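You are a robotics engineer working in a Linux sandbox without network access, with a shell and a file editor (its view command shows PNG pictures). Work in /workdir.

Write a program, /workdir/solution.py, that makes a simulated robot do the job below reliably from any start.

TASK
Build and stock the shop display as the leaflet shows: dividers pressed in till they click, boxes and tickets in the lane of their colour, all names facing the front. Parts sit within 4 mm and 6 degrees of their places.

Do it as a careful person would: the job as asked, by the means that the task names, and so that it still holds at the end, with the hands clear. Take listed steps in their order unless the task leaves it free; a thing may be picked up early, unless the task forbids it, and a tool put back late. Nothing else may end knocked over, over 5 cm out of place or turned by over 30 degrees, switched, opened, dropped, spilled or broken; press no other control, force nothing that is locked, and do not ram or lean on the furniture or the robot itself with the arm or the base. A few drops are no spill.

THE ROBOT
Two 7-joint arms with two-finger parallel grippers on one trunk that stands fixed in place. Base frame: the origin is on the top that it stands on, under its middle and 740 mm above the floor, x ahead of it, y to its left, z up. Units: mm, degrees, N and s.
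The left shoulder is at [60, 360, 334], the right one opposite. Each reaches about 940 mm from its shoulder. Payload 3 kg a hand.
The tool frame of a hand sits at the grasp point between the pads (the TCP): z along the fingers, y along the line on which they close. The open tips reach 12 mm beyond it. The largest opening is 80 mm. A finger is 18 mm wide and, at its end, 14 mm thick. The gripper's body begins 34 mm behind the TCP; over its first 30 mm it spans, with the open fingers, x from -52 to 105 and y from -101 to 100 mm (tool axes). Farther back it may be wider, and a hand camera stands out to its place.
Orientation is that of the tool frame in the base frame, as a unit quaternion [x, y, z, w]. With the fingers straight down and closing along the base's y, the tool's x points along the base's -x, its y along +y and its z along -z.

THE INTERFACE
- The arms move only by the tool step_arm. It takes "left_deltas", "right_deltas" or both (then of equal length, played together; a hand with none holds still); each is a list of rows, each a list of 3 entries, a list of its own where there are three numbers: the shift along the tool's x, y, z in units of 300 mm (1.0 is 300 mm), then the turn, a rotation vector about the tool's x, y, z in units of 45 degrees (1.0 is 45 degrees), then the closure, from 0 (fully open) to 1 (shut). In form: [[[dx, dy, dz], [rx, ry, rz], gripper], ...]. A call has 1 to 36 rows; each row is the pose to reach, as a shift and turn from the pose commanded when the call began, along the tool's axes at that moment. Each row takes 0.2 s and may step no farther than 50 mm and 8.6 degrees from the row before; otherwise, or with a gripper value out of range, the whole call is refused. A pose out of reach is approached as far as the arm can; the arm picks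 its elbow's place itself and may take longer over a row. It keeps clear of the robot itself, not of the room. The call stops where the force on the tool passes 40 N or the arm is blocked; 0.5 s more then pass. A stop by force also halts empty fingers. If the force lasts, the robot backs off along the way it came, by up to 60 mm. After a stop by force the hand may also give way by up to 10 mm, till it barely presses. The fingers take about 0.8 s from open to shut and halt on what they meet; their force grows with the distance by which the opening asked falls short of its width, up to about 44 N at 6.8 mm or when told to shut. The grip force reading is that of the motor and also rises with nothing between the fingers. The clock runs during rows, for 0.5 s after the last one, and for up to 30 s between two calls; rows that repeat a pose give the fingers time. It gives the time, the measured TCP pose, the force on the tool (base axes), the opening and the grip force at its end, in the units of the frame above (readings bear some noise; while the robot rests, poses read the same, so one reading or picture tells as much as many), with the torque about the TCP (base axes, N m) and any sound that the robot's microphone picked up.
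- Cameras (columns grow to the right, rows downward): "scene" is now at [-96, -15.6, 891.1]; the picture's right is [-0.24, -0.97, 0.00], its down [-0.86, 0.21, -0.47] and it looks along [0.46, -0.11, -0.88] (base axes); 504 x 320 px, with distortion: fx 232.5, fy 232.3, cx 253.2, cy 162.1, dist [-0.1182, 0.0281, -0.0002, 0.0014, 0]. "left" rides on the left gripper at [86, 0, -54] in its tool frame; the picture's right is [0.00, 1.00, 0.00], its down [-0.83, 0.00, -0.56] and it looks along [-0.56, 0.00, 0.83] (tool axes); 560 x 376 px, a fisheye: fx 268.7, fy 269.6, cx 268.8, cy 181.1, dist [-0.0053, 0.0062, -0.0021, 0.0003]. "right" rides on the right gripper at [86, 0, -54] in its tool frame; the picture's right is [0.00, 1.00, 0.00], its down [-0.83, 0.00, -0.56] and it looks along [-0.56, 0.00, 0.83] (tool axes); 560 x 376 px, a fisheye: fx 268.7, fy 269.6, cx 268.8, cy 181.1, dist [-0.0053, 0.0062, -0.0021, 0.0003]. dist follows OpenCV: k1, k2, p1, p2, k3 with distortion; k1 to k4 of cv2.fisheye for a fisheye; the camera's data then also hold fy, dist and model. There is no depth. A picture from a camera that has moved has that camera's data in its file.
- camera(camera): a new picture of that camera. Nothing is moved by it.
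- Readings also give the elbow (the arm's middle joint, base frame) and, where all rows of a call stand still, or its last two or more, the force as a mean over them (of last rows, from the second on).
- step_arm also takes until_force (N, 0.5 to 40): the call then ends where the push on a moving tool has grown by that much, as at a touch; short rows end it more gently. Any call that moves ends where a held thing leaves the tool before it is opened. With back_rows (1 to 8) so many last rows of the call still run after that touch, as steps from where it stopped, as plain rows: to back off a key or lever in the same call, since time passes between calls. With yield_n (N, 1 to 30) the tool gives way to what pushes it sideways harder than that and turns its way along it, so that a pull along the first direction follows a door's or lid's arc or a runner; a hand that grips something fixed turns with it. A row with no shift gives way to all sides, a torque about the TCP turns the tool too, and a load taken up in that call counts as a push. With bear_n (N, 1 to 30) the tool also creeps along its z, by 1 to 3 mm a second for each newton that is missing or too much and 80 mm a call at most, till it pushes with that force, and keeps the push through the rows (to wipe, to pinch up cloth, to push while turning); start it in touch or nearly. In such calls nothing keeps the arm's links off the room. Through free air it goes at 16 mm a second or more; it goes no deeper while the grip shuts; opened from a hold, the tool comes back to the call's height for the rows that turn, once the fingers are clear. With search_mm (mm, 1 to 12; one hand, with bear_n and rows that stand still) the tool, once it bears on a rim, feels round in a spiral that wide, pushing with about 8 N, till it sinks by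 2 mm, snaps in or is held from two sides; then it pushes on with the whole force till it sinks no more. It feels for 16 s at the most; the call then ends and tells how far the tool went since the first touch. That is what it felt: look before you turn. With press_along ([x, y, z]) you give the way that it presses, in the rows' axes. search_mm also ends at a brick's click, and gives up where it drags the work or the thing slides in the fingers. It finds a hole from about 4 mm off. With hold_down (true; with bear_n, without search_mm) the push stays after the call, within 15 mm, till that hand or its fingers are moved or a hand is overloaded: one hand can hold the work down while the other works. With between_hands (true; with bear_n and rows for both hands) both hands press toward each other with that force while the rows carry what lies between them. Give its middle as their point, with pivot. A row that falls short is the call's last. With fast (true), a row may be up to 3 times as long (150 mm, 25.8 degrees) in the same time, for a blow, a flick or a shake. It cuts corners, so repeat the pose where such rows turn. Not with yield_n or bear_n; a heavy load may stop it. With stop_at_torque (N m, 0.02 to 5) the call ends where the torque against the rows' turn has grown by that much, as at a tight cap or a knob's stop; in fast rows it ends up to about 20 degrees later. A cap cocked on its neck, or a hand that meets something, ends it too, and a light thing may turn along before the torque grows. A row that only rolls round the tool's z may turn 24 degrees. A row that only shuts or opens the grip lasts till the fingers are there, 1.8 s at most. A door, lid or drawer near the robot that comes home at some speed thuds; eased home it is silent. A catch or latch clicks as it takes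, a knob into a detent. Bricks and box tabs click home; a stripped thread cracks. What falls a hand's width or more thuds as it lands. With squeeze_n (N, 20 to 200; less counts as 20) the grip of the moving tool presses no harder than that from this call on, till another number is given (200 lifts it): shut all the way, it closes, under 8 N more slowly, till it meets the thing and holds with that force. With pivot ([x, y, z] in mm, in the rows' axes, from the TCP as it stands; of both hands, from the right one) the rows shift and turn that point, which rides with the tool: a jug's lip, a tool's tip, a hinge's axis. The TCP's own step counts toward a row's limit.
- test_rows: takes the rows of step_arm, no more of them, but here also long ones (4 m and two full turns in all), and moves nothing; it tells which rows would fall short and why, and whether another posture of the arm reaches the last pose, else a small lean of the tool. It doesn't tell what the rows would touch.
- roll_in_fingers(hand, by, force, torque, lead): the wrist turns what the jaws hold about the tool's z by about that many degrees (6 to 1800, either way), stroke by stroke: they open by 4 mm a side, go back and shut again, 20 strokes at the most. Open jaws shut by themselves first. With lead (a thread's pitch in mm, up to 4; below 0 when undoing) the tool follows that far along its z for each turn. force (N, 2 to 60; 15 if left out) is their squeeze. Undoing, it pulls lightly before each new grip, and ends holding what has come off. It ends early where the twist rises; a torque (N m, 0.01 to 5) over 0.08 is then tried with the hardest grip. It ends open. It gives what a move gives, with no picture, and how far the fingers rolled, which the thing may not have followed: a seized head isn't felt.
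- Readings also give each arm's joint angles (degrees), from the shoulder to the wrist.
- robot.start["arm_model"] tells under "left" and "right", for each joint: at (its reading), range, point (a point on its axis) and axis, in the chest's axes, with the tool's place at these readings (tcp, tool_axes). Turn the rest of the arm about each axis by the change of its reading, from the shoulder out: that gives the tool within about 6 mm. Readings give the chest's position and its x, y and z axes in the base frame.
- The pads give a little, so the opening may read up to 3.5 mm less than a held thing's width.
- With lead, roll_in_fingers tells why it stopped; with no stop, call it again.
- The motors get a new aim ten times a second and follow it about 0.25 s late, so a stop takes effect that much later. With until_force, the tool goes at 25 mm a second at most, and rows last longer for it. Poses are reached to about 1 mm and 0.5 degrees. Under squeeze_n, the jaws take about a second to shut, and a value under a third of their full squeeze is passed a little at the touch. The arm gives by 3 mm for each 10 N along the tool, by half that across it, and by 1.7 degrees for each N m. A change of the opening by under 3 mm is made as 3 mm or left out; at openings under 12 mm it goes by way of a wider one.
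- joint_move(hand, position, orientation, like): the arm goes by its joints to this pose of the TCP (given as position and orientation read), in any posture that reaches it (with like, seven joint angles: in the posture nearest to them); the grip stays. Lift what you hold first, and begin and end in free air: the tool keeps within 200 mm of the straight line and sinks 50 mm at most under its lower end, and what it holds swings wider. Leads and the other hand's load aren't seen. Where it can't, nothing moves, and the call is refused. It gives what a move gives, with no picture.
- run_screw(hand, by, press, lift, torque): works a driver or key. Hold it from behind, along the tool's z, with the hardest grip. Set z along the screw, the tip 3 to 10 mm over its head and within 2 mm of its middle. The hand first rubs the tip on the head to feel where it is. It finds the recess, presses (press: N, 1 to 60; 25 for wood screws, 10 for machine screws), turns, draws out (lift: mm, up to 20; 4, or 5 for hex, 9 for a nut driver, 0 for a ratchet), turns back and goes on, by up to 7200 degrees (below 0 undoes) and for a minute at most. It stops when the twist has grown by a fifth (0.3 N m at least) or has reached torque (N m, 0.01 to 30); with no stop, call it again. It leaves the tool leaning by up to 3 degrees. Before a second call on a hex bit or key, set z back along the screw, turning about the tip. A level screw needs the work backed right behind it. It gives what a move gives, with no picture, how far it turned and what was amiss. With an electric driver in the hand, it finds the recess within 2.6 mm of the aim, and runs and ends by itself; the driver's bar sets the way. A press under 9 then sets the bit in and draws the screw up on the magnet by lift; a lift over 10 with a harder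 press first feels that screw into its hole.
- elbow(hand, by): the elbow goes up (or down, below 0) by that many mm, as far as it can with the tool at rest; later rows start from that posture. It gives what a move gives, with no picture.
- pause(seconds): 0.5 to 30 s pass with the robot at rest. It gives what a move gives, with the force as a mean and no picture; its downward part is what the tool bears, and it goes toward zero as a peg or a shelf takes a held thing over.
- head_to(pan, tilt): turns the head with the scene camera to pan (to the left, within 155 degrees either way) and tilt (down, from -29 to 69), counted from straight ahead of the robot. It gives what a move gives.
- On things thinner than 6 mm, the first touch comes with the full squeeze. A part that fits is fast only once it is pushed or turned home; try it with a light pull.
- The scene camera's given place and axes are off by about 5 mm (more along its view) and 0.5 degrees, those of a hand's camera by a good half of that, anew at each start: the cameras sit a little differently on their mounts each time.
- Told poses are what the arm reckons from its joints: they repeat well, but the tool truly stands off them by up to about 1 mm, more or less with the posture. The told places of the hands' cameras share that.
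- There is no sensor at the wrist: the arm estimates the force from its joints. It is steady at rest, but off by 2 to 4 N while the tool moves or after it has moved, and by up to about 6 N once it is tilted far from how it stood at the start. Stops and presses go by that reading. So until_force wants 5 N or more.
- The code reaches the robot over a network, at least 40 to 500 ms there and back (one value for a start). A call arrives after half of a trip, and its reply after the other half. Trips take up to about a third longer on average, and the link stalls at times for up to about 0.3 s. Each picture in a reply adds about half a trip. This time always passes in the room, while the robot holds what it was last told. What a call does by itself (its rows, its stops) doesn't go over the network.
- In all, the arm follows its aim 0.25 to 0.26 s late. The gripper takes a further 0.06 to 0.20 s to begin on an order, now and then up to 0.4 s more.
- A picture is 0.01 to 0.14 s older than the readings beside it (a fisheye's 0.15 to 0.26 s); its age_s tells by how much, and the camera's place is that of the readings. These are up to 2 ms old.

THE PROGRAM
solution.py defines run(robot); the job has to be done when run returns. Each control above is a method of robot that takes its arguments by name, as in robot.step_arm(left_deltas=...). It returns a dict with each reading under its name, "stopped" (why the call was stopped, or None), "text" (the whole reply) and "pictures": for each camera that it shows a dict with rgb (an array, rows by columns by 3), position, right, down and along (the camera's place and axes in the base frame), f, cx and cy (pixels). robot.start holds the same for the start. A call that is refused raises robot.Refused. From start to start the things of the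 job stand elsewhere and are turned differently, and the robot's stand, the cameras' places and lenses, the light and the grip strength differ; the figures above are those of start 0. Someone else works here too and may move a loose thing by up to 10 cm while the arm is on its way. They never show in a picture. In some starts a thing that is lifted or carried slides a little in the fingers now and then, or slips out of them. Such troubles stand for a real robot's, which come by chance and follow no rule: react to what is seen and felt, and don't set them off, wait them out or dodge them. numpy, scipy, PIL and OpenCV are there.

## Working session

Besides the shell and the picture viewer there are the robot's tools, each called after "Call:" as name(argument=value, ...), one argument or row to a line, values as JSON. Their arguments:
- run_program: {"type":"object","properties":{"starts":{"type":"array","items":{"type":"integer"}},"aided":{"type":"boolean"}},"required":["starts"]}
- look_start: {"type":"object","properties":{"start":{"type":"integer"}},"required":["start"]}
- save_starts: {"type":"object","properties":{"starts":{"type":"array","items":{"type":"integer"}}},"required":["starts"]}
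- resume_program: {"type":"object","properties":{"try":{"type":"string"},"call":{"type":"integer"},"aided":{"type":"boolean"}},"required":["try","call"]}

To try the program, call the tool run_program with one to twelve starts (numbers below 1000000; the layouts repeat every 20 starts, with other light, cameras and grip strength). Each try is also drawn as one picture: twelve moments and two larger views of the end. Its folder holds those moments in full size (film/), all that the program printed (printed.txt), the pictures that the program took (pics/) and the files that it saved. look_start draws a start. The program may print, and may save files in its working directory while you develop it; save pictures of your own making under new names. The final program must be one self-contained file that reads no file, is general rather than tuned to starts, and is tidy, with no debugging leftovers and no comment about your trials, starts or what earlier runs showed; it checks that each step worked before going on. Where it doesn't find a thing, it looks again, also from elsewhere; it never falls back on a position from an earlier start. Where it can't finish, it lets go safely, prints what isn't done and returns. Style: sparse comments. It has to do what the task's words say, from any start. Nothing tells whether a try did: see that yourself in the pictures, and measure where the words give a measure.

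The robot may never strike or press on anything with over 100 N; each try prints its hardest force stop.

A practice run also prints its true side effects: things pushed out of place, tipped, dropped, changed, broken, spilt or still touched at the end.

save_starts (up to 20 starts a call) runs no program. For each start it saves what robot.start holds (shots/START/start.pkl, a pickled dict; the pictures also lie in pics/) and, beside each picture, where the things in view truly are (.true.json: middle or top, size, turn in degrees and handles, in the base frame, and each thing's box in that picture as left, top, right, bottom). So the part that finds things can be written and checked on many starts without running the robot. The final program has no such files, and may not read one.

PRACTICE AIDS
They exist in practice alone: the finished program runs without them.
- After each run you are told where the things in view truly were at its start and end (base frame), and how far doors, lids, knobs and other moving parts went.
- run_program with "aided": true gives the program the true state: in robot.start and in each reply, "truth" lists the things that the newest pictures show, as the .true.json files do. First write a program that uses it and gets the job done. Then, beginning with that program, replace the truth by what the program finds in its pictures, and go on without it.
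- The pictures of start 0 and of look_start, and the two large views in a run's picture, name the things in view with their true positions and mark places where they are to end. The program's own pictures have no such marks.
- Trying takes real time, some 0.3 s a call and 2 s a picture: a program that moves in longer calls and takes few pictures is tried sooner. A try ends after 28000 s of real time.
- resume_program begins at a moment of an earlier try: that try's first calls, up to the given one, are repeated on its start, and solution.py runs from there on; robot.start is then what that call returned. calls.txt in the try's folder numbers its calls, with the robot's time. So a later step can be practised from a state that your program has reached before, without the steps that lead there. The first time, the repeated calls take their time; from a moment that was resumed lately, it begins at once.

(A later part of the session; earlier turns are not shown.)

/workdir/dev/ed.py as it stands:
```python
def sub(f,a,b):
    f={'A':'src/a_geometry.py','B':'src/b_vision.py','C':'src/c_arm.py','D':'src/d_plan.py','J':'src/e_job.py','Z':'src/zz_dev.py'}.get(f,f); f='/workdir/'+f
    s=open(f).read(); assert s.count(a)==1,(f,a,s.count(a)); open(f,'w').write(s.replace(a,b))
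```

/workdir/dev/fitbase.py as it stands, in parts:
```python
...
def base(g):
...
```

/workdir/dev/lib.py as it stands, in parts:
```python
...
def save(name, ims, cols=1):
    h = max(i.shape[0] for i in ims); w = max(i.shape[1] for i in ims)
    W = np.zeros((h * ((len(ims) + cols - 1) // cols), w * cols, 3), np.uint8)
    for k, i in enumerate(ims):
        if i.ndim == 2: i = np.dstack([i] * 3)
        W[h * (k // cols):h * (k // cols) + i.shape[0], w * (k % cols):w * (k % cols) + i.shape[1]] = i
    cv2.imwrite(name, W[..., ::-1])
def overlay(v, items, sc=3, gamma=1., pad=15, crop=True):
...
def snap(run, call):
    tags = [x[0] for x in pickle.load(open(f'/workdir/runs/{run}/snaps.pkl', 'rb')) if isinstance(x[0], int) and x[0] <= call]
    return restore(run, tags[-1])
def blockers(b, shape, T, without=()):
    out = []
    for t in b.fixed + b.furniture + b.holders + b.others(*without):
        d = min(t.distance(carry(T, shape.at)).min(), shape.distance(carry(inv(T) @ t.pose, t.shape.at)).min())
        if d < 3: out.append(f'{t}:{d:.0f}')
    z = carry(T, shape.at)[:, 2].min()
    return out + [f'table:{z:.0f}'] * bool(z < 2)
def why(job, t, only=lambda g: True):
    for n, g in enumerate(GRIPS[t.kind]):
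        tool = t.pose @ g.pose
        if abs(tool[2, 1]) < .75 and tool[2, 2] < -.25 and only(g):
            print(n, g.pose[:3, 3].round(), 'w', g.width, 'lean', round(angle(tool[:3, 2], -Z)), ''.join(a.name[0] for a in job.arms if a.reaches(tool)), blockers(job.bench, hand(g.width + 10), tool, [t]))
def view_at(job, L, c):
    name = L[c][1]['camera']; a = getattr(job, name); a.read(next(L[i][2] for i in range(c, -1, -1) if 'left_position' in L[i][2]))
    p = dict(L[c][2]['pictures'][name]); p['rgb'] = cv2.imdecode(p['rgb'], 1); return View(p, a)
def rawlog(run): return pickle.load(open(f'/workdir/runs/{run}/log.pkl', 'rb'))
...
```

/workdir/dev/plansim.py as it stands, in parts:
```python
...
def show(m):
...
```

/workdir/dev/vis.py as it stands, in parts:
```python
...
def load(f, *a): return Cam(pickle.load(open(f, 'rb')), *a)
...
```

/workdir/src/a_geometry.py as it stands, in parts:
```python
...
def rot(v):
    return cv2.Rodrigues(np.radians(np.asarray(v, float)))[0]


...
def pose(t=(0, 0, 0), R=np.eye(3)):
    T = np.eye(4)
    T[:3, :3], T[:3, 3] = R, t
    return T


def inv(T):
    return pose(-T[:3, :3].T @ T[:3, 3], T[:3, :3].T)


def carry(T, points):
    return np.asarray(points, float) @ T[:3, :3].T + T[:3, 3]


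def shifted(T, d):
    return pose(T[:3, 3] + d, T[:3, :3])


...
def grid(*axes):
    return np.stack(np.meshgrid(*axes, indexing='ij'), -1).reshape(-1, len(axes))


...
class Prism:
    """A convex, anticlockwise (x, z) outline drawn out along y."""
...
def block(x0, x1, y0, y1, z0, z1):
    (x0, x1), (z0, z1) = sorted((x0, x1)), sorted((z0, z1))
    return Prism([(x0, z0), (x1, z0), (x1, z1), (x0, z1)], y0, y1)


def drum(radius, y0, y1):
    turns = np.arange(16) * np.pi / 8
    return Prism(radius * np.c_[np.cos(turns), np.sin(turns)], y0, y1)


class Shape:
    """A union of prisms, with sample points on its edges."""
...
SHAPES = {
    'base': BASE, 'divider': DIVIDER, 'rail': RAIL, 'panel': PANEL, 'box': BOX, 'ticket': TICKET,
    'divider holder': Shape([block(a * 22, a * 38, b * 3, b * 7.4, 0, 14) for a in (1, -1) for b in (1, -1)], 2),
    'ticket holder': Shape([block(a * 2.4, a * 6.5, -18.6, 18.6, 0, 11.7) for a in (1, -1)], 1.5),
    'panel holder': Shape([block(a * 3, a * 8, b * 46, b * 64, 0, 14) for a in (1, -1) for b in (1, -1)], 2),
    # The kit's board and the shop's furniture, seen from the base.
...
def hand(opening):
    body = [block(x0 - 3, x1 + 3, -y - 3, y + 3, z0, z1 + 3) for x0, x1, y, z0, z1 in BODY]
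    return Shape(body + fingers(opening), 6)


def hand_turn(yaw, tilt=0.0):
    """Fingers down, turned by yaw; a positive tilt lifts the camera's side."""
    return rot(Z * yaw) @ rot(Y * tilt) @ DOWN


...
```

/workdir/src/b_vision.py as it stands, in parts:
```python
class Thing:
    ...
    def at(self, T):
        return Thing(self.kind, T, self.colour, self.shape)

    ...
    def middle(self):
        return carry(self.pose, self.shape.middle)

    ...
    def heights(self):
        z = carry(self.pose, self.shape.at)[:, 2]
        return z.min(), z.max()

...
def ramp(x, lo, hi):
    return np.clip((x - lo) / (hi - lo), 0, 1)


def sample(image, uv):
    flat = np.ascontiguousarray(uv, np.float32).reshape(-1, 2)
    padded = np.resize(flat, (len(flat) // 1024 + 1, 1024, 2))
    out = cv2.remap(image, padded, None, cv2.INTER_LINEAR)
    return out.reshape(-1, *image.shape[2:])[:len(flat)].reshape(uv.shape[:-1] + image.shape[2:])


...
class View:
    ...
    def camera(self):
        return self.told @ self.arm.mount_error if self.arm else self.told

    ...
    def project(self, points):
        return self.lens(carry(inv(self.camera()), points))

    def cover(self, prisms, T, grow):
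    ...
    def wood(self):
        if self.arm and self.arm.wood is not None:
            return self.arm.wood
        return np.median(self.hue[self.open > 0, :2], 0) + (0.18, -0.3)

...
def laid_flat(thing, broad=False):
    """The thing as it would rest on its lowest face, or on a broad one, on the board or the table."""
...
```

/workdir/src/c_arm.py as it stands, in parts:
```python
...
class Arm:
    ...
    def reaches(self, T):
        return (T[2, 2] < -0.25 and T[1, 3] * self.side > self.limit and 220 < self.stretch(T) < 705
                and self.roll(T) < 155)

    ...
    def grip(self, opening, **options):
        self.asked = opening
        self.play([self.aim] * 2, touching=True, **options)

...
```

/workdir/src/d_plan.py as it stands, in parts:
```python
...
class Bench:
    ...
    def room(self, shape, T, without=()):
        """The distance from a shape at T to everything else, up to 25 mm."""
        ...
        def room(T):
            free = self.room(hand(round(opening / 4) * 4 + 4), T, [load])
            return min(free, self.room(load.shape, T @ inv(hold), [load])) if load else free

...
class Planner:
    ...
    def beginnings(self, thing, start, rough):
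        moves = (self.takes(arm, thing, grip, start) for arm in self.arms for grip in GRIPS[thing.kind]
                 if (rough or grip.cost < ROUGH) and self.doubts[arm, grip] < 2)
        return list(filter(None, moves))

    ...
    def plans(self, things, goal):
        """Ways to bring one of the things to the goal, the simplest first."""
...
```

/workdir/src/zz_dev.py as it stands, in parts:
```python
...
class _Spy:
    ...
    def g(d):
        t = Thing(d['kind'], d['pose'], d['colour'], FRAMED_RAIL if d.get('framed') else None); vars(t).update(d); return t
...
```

View /tmp/a.png

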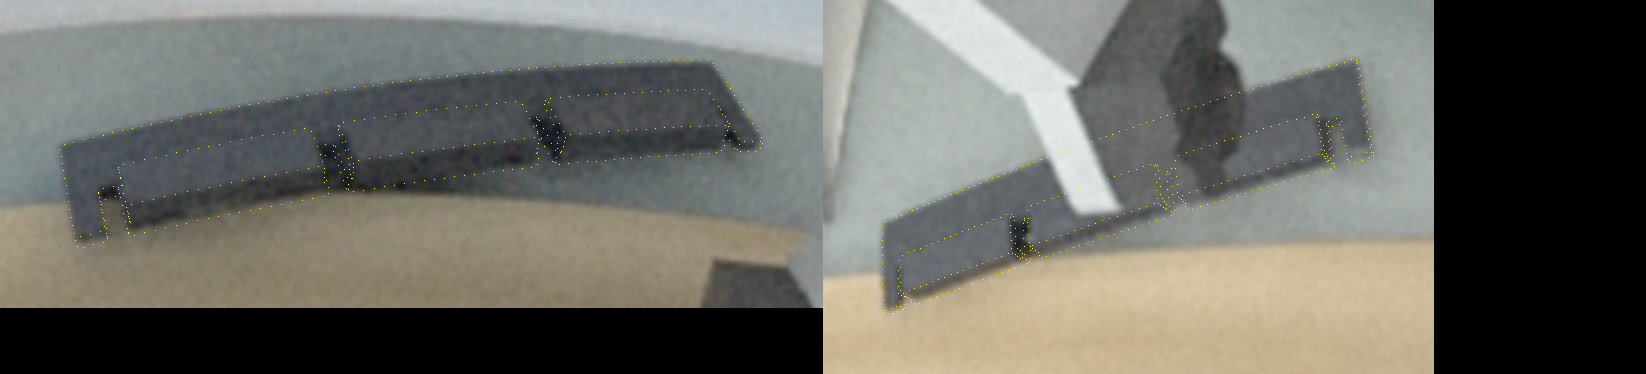

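```bash
cd /workdir && cat > /tmp/v.py <<'E'
import sys; sys.path.insert(0,'/workdir/dev')
from plansim import *
from scipy.optimize import minimize
def roll(x,z,r,y0,y1):
    a=np.arange(32)*np.pi/16
    return Prism(np.c_[x+r*np.cos(a),z+r*np.sin(a)],y0,y1)
ims=[]
for run in ('033_start82','033_start84','033_start71','033_start83','033_start87','030_start66'):
    L=rawlog(run); job=snap(run,70); B=job.bench.base.pose
    cs=[c for c in range(30,200) if L[c][0]=='camera' and L[c][1]['camera']!='scene']
    views=[view_at(job,L,c) for c in cs]
    P0=np.array([300,75,55,-560,-110.])
    sc=[(v.cover([roll(*P0)],B,0)*v.open).sum() for v in views]
    views=[views[i] for i in np.argsort(sc)[::-1][:7]]
    maps=[]
    for v in views:
        u,w=(v.hue[...,:2]-v.wood()).transpose(2,0,1)
        like=ramp(u,0.02,0.1)*ramp(-w,0.0,0.1)*ramp(-u,-0.45,-0.35)
        free=v.open*(1-v.cover([block(-150,150,-410,410,-9,0)],B,2))
        for t in job.bench.things: free=free*(1-v.cover(t.shape.prisms,t.pose,2))
        maps.append((2*like-1)*free)
    f=lambda p:-sum((v.cover([roll(*p)],B,0)*m).sum() for v,m in zip(views,maps))
    r=minimize(f,P0,method='Nelder-Mead',options=dict(initial_simplex=np.r_[[P0],P0+np.diag([25,20,15,50,40])],maxfev=250,xatol=1,fatol=20))
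    print(run,B[:2,3].round(),r.x.round(),round(r.fun),[ (x['centre'],x.get('size'),x.get('tilt')) for x in L[0][2]['truth'] if 'leaflet' in x['name']],flush=True)
    ims.append(overlay(views[0],[(Shape([roll(*r.x)],8),B)],1,crop=False))
save('/tmp/a.png',ims,3)
E
python /tmp/v.py
```

```text
033_start82 [304. -41.] [ 325.   69.   49. -556.  -74.] -82976 [([566.0, 263.0, 133.0], [420.0, 193.0, 265.0], 0)]
033_start84 [353.  10.] [ 323.   80.   43. -419.  -32.] -28428 [([623.0, 340.0, 133.0], [420.0, 193.0, 265.0], 0)]
033_start71 [ 353. -139.] [ 296.   74.   16. -454.  -53.] -6622 [([617.0, 183.0, 133.0], [420.0, 193.0, 265.0], 0)]
033_start83 [303. -89.] [ 293.   70.   17. -407.  -73.] -3478 [([562.0, 252.0, 133.0], [420.0, 193.0, 265.0], 0)]
033_start87 [ 302. -139.] [ 327.   74.   46. -390.  -31.] -34355 [([566.0, 143.0, 133.0], [420.0, 193.0, 265.0], 0)]
030_start66 [353. -90.] [ 301.   69.   20. -406.  -35.] -9461 [([608.0, 233.0, 133.0], [420.0, 193.0, 265.0], 0)]
```

View /tmp/a.png

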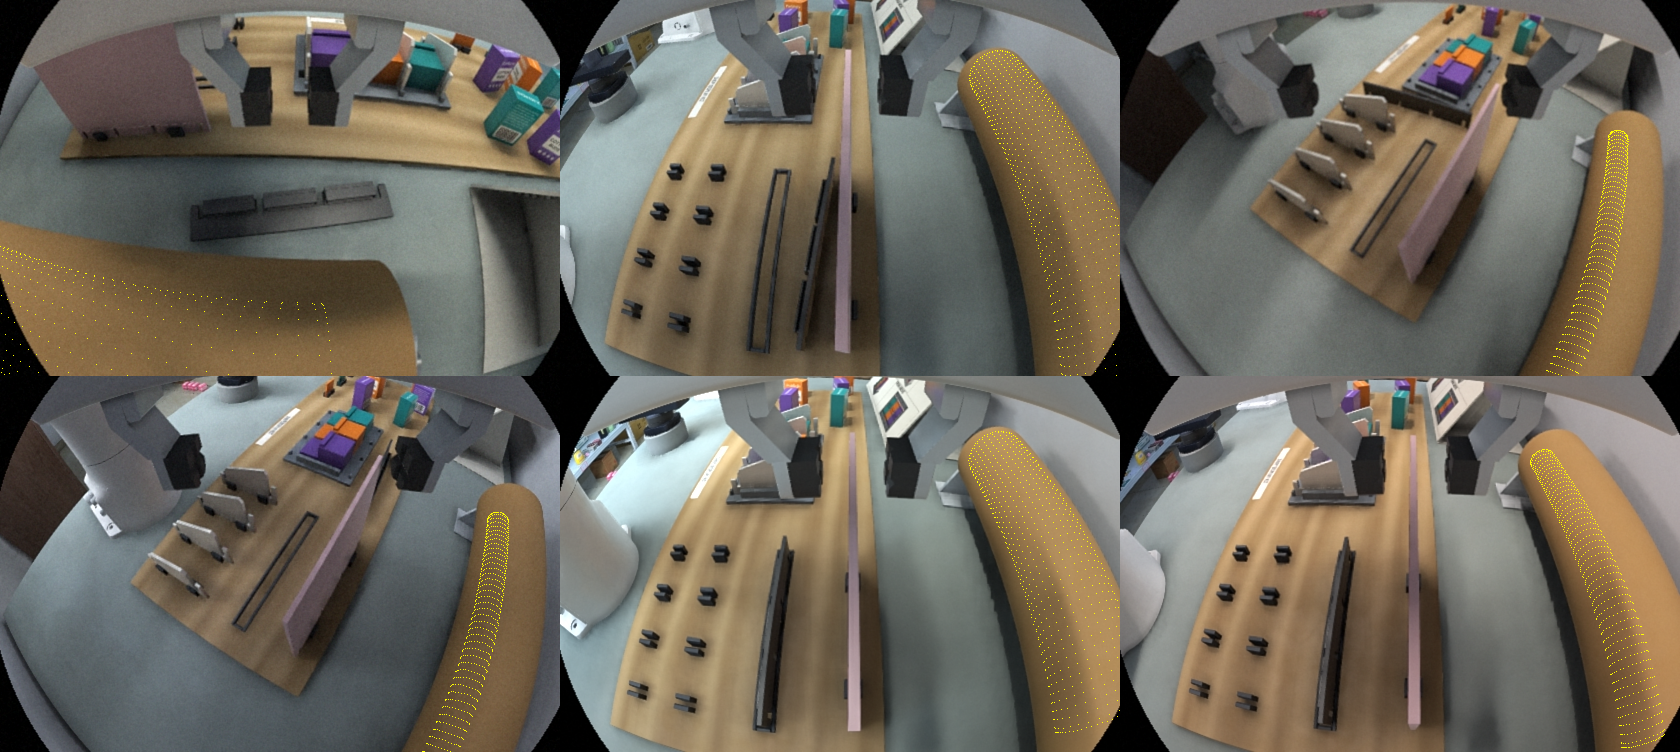

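```bash
cd /workdir && cat > /tmp/v.py <<'E'
import sys; sys.path.insert(0,'/workdir/dev')
from plansim import *
def roll(x,z,r,y0,y1):
    a=np.arange(32)*np.pi/16
    return Prism(np.c_[x+r*np.cos(a),z+r*np.sin(a)],y0,y1)
ims=[]
for run,end in (('033_start82',215),('033_start84',250),('033_start83',220)):
    L=rawlog(run); job=snap(run,70); B=job.bench.base.pose
    views=[view_at(job,L,c) for c in range(30,end) if L[c][0]=='camera' and L[c][1]['camera']!='scene']
    G=grid(np.arange(270,350,2.),np.arange(50,120,2.),np.arange(40,76,2.)); ys=np.arange(-330,-100,25.)
    S=0
    for v in views:
        h=cv2.GaussianBlur(v.hue[...,:2],(0,0),1); g=np.linalg.norm(np.dstack([*np.gradient(h,axis=0).transpose(2,0,1),*np.gradient(h,axis=1).transpose(2,0,1)]),axis=2).astype(np.float32)*v.open
        e=carry(inv(B),v.camera()[:3,3]); d=e[[0,2]]-G[:,:2]; D=np.linalg.norm(d,axis=1); a0=np.arctan2(d[:,1],d[:,0]); da=np.arccos(np.clip(G[:,2]/D,0,1))
        for s in (1,-1):
            x=G[:,0]+G[:,2]*np.cos(a0+s*da); z=G[:,1]+G[:,2]*np.sin(a0+s*da)
            P=np.stack([x[:,None]+0*ys,0*x[:,None]+ys,z[:,None]+0*ys],-1)
            S=S+np.minimum(sample(g,v.project(carry(B,P))),0.1).sum(1)
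    p=G[S.argmax()]; print(run,p,S.max(),np.median(S))
    sc=[(v.cover([roll(*p,-120,-20)],B,0)*v.open).sum() for v in views]
    for i in np.argsort(sc)[::-1][:2]:
        ims.append(overlay(views[i],[(Shape([roll(*p,-400,-30)],25),B),(SHAPES['furniture'],B),(Shape([block(235,300,-30,0,-9,-8)],3),B)],1,crop=False))
save('/tmp/a.png',ims,3)
E
python /tmp/v.py
```

```text
033_start82 [310.  78.  56.] 11.600987 1.6662304
033_start84 [310.  76.  56.] 6.8708363 1.0957276
033_start83 [310.  78.  56.] 9.32587 1.5436393
```

View /tmp/a.png

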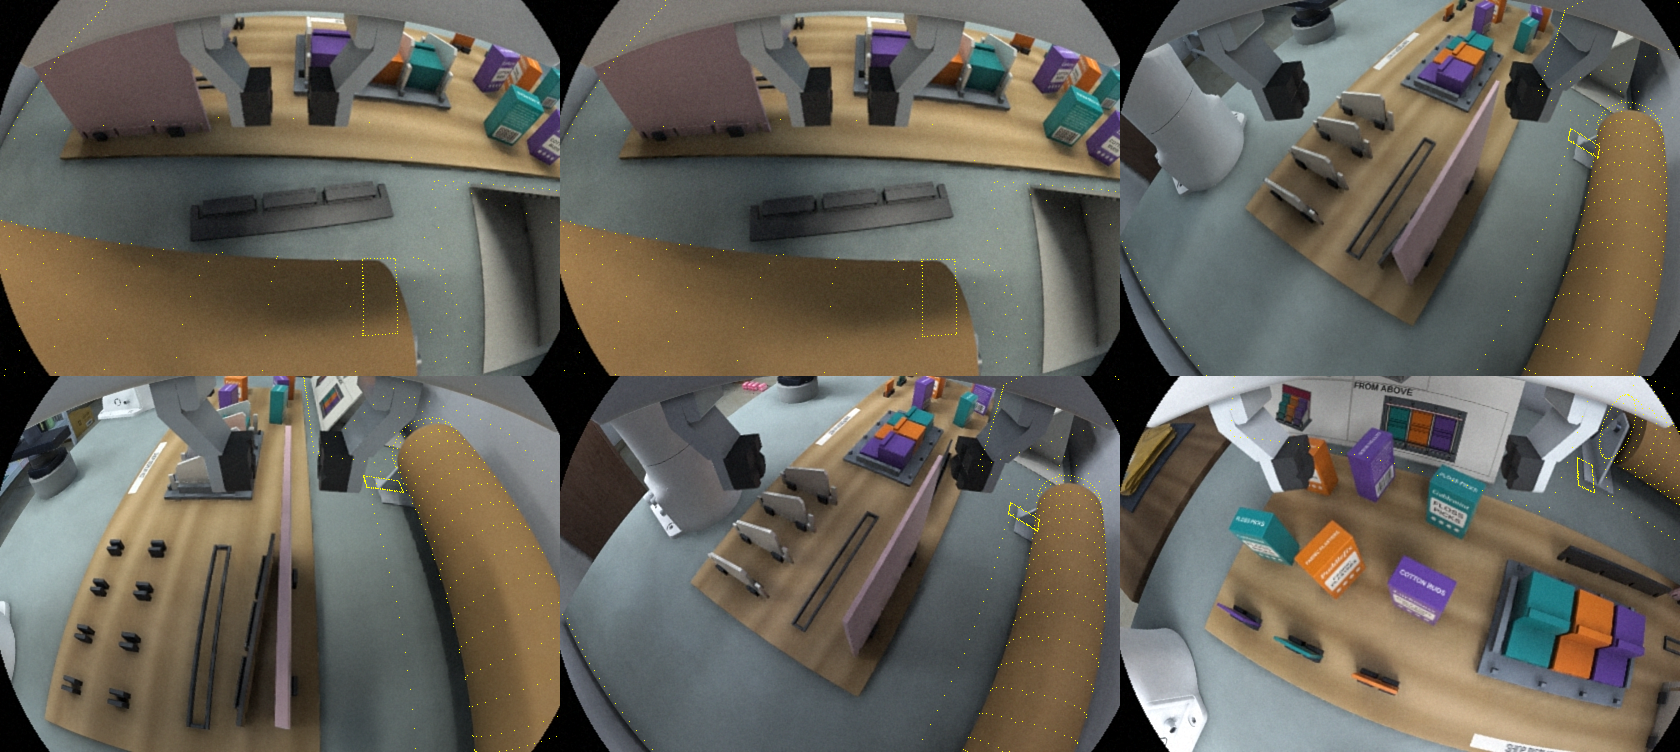

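```bash
cd /workdir && cat > /tmp/e.py <<'E'
import sys; sys.path.insert(0,'/workdir/dev')
from ed import sub
sub('A','''def drum(radius, y0, y1):
    turns = np.arange(16) * np.pi / 8
    return Prism(radius * np.c_[np.cos(turns), np.sin(turns)], y0, y1)''','''def drum(radius, y0, y1, middle=(0, 0)):
    turns = np.arange(16) * np.pi / 8
    return Prism(radius * np.c_[np.cos(turns), np.sin(turns)] + middle, y0, y1)''')
sub('A','''(355, 265)], 50, 600),
                        block(235, 400, -640, -60, -9, 160), block(-400, 600, -700, -640, -9, 900)], 20),''','''(355, 265)], 60, 600),
                        drum(59, -640, -50, (310, 78)), block(243, 380, -75, -5, -9, -4),
                        Prism([(248, -9), (372, -9), (328, 98), (292, 98)], -55, -25),
                        block(-400, 600, -700, -640, -9, 900)], 15),''')
sub('D','grid(range(0, 360, 30), (35, 70, 105))','grid(range(0, 360, 20), (30, 65, 100))')
E
python /tmp/e.py; cat > /tmp/v.py <<'E'
import sys; sys.path.insert(0,'/workdir/dev')
from plansim import *
for run,call,kind,colour,place in (('033_start82',178,'rail','rail',(-42,0,9)),('033_start82',140,'rail','rail',(-42,0,9)),('027_start41',174,'divider','divider',(0,-81,9)),('027_start46',170,'divider','divider',(0,-81,9))):
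    job=snap(run,call); b=job.bench; t0=time.time()
    ts=[t for t in b.things if t.kind==kind and not t.placed and (kind=='rail' or not t.upright)]
    if call==140: ts[0].pose=np.load('/tmp/rail2.npy')
    for _ in range(4):
        pl=next(job.planner.plans(ts,b.base.pose@pose(place)),None)
        print(run,ts[0].middle.round(),len(job.planner.beginnings(ts[0],ts[0].pose,True)),'>'.join(m.thing.kind[0]+show(m) for m in pl) if pl else None,round(time.time()-t0),flush=True)
        if pl and pl[0].thing.kind!=kind: pl[0].thing.pose=pl[0].target; continue
        if not pl or pl[0].grip.width: break
        ts[0].pose=laid_flat(ts[0].at(pl[0].target),True).pose
E
python /tmp/v.py & (timeout 500 python dev/lying.py rail 0 12); wait
```

```text
033_start82 [ 498. -134.    5.] 0 None 7
033_start82 [467. -72.  12.] 2 rr+180Py14>rl+15y-54>rl+15y9 22
027_start41 [ 239. -179.   28.] 0 dDRAGl[100.   0.] 3
027_start41 [ 339. -179.   11.] 8 dr+180P>dl+10 6
027_start46 [ 289. -392.   27.] 0 None 1
0 16 [  -0.  -109.3   -0. ] [  40. -246.    4.] -3 slide-50 2 rr+180Py54@163>rl+0y-9>rr+15y-9 45
1 7 [  -0.  -109.3   -0. ] [  50. -322.    4.] 16 slide+50 5 rr+180Py-68@173>rl+15y-9>rl+0y9 62
2 16 [ 0. 90.  0.] [  -3. -348.    6.] -10 slide+100 5 rr+180Py54@163>rl+15y9 15
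3 16 [  -0.  -109.3   -0. ] [  33. -260.    4.] -8 slide+75 1 rr+180Py-54@280>rl+30y-9>rr+15y-9 55
4 15 [ 0. 90.  0.] [  12. -264.    6.] 0  0 NONE 93
5 15 [  -0.  -109.3   -0. ] [  27. -253.    4.] -26 slide-100 2 rr+180Py54@219>rl-15y-9>rl+0y9 96
6 7 [  -0.  -109.3   -0. ] [  59. -263.    4.] 6 slide-100 3 rr+180Py54@169>rl-15y-9>rl+0y9 64
7 19 [  -0.  -109.3   -0. ] [  26. -306.    4.] 6 slide+50 2 rr+180Py-54@164>rl+0y54>rl+0y9 46
8 15 [  -0.  -109.3   -0. ] [  -1. -234.    4.] -4  0 rDRAGr[30.  0.]y0 4
```

```bash
cd /workdir && cat > /tmp/v.py <<'E'
import sys; sys.path.insert(0,'/workdir/dev')
from plansim import *
for run,call,kind in (('033_start82',178,'rail'),('027_start46',170,'divider')):
    job=snap(run,call); b=job.bench; t=[t for t in b.things if t.kind==kind and not t.placed and not t.upright][0]; P=job.planner
    print(run,t.middle,t.pose[2,:3],t.heights,[(str(o),o.middle.round()) for o in b.things+b.holders if not o.placed and np.linalg.norm(o.middle-t.middle)<130])
    why(job,t,lambda g:g.sink and g.pose[2,1]>0 and abs(g.pose[1,3])!=14 and g.pose[1,3]>-20)
    for bearing in range(0,360,20):
        way=rot(Z*bearing)@X
        print(bearing,[round(float(b.room(t.shape,shifted(t.pose,way*k+4*Z),[t]))) for k in (5,15,30,65,100)],end='; ')
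    print()
    top=np.r_[t.middle[:2],t.heights[1]+12]
    for yaw in range(0,360,30):
        T=pose(top,hand_turn(yaw)); print(yaw,''.join(a.name[0] for a in job.arms if a.reaches(T)),blockers(b,hand(0),T,[t]),end='; ')
    print()
E
python /tmp/v.py
```

```text
033_start82 [ 498.23 -133.86    5.35] [-1.  0.  0.] (np.float64(-0.20833636226506247), np.float64(10.874009912532973)) [('rail', array([ 498., -134.,    5.]))]
62 [-12.  54.  17.] w 34 lean 0 l ['furniture:-14', 'table:2']
66 [-12.  68.  17.] w 34 lean 0 l ['furniture:-9', 'table:2']
70 [-12.  42.  17.] w 34 lean 0 l ['furniture:-17', 'table:2']
78 [-12.   0.  17.] w 34 lean 0 lr ['furniture:-49', 'table:2']
0 [5, 5, 3, -9, -14]; 20 [5, 5, 3, -9, -14]; 40 [5, 5, 5, -9, -14]; 60 [5, 5, 5, 0, -10]; 80 [5, 5, 5, -4, -16]; 100 [5, 5, 5, -4, -9]; 120 [5, 5, 5, -4, -4]; 140 [5, 5, 0, -4, -4]; 160 [5, 5, -4, -4, -4]; 180 [5, 5, -4, -4, -4]; 200 [5, 5, -4, -4, -4]; 220 [5, 5, 0, -4, -4]; 240 [5, 5, 5, -4, -4]; 260 [5, 5, 5, 5, 5]; 280 [5, 5, 5, 5, 5]; 300 [5, 5, 5, 5, 5]; 320 [5, 5, 5, 0, 0]; 340 [5, 5, 5, -9, -9]; 
0 lr ['furniture:1']; 30 lr ['furniture:-20']; 60 lr ['furniture:-47']; 90 r ['furniture:-47']; 120 lr ['furniture:-25']; 150 lr ['furniture:-46']; 180 lr ['furniture:-50']; 210 lr ['furniture:-20']; 240 l ['furniture:-47']; 270 l ['furniture:-47']; 300 lr ['furniture:-25']; 330 lr ['furniture:-5']; 
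027_start46 [ 289.5  -391.99   27.05] [ 0.01 -0.86  0.5 ] (np.float64(8.36604261800979), np.float64(45.45260742605745)) [('rail', array([ 391., -361.,   25.])), ('divider', array([ 289., -392.,   27.])), ('divider holder', array([ 284., -275.,   16.])), ('divider holder', array([ 284., -444.,   16.])), ('divider holder', array([ 284., -331.,   16.])), ('divider holder', array([ 284., -387.,   16.]))]
36 [-27. -12.  24.] w 48 lean 30  ['board:-4', 'divider holder:-7', 'table:1']
38 [-10. -12.  27.] w 54 lean 30  ['board:-4', 'table:1']
40 [-50. -12.  12.] w 25 lean 30  ['column:-11', 'board:-4', 'divider holder:-2', 'divider holder:2', 'table:1']
0 [2, 2, 3, -2, -2]; 20 [2, 0, -2, -2, -2]; 40 [1, -2, -2, -2, -2]; 60 [1, -2, -2, 3, -2]; 80 [0, -2, -2, -1, 1]; 100 [0, -2, -2, -1, 1]; 120 [1, -2, -2, 3, -2]; 140 [1, -2, -2, 0, -4]; 160 [2, 1, -2, -2, -21]; 180 [3, 3, 3, 3, -18]; 200 [3, 5, 3, -2, -1]; 220 [4, 4, -2, -2, 4]; 240 [4, 2, -2, 3, 10]; 260 [5, 0, -2, 5, 13]; 280 [5, 0, -2, 5, 13]; 300 [4, 2, -2, 3, 9]; 320 [4, 4, -2, -2, -2]; 340 [3, 5, 4, -2, -2]; 
0  []; 30  []; 60  []; 90  []; 120  []; 150  []; 180  []; 210  []; 240  []; 270  []; 300  []; 330  []; 
```

```bash
cd /workdir && ls && wc src/*.py && cat dev/build.sh && dev/build.sh && wc solution.py
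```

```text
__pycache__
dev
pics
runs
shots
solution.py
src
start0
  252  1433  9353 src/a_geometry.py
  475  3143 24667 src/b_vision.py
  165   930  7837 src/c_arm.py
  337  2575 19350 src/d_plan.py
  585  3326 30554 src/e_job.py
   97   633  5422 src/zz_dev.py
 1911 12040 97183 total
#!/bin/bash
# build.sh [final]
cd /workdir
if [ "$1" = final ]; then cat src/[a-y]_*.py > solution.py; else cat src/[a-y]_*.py $1 src/zz_dev.py > solution.py; fi
python -m py_compile solution.py && wc -l solution.py
1911 solution.py
 1911 12040 97183 solution.py
```

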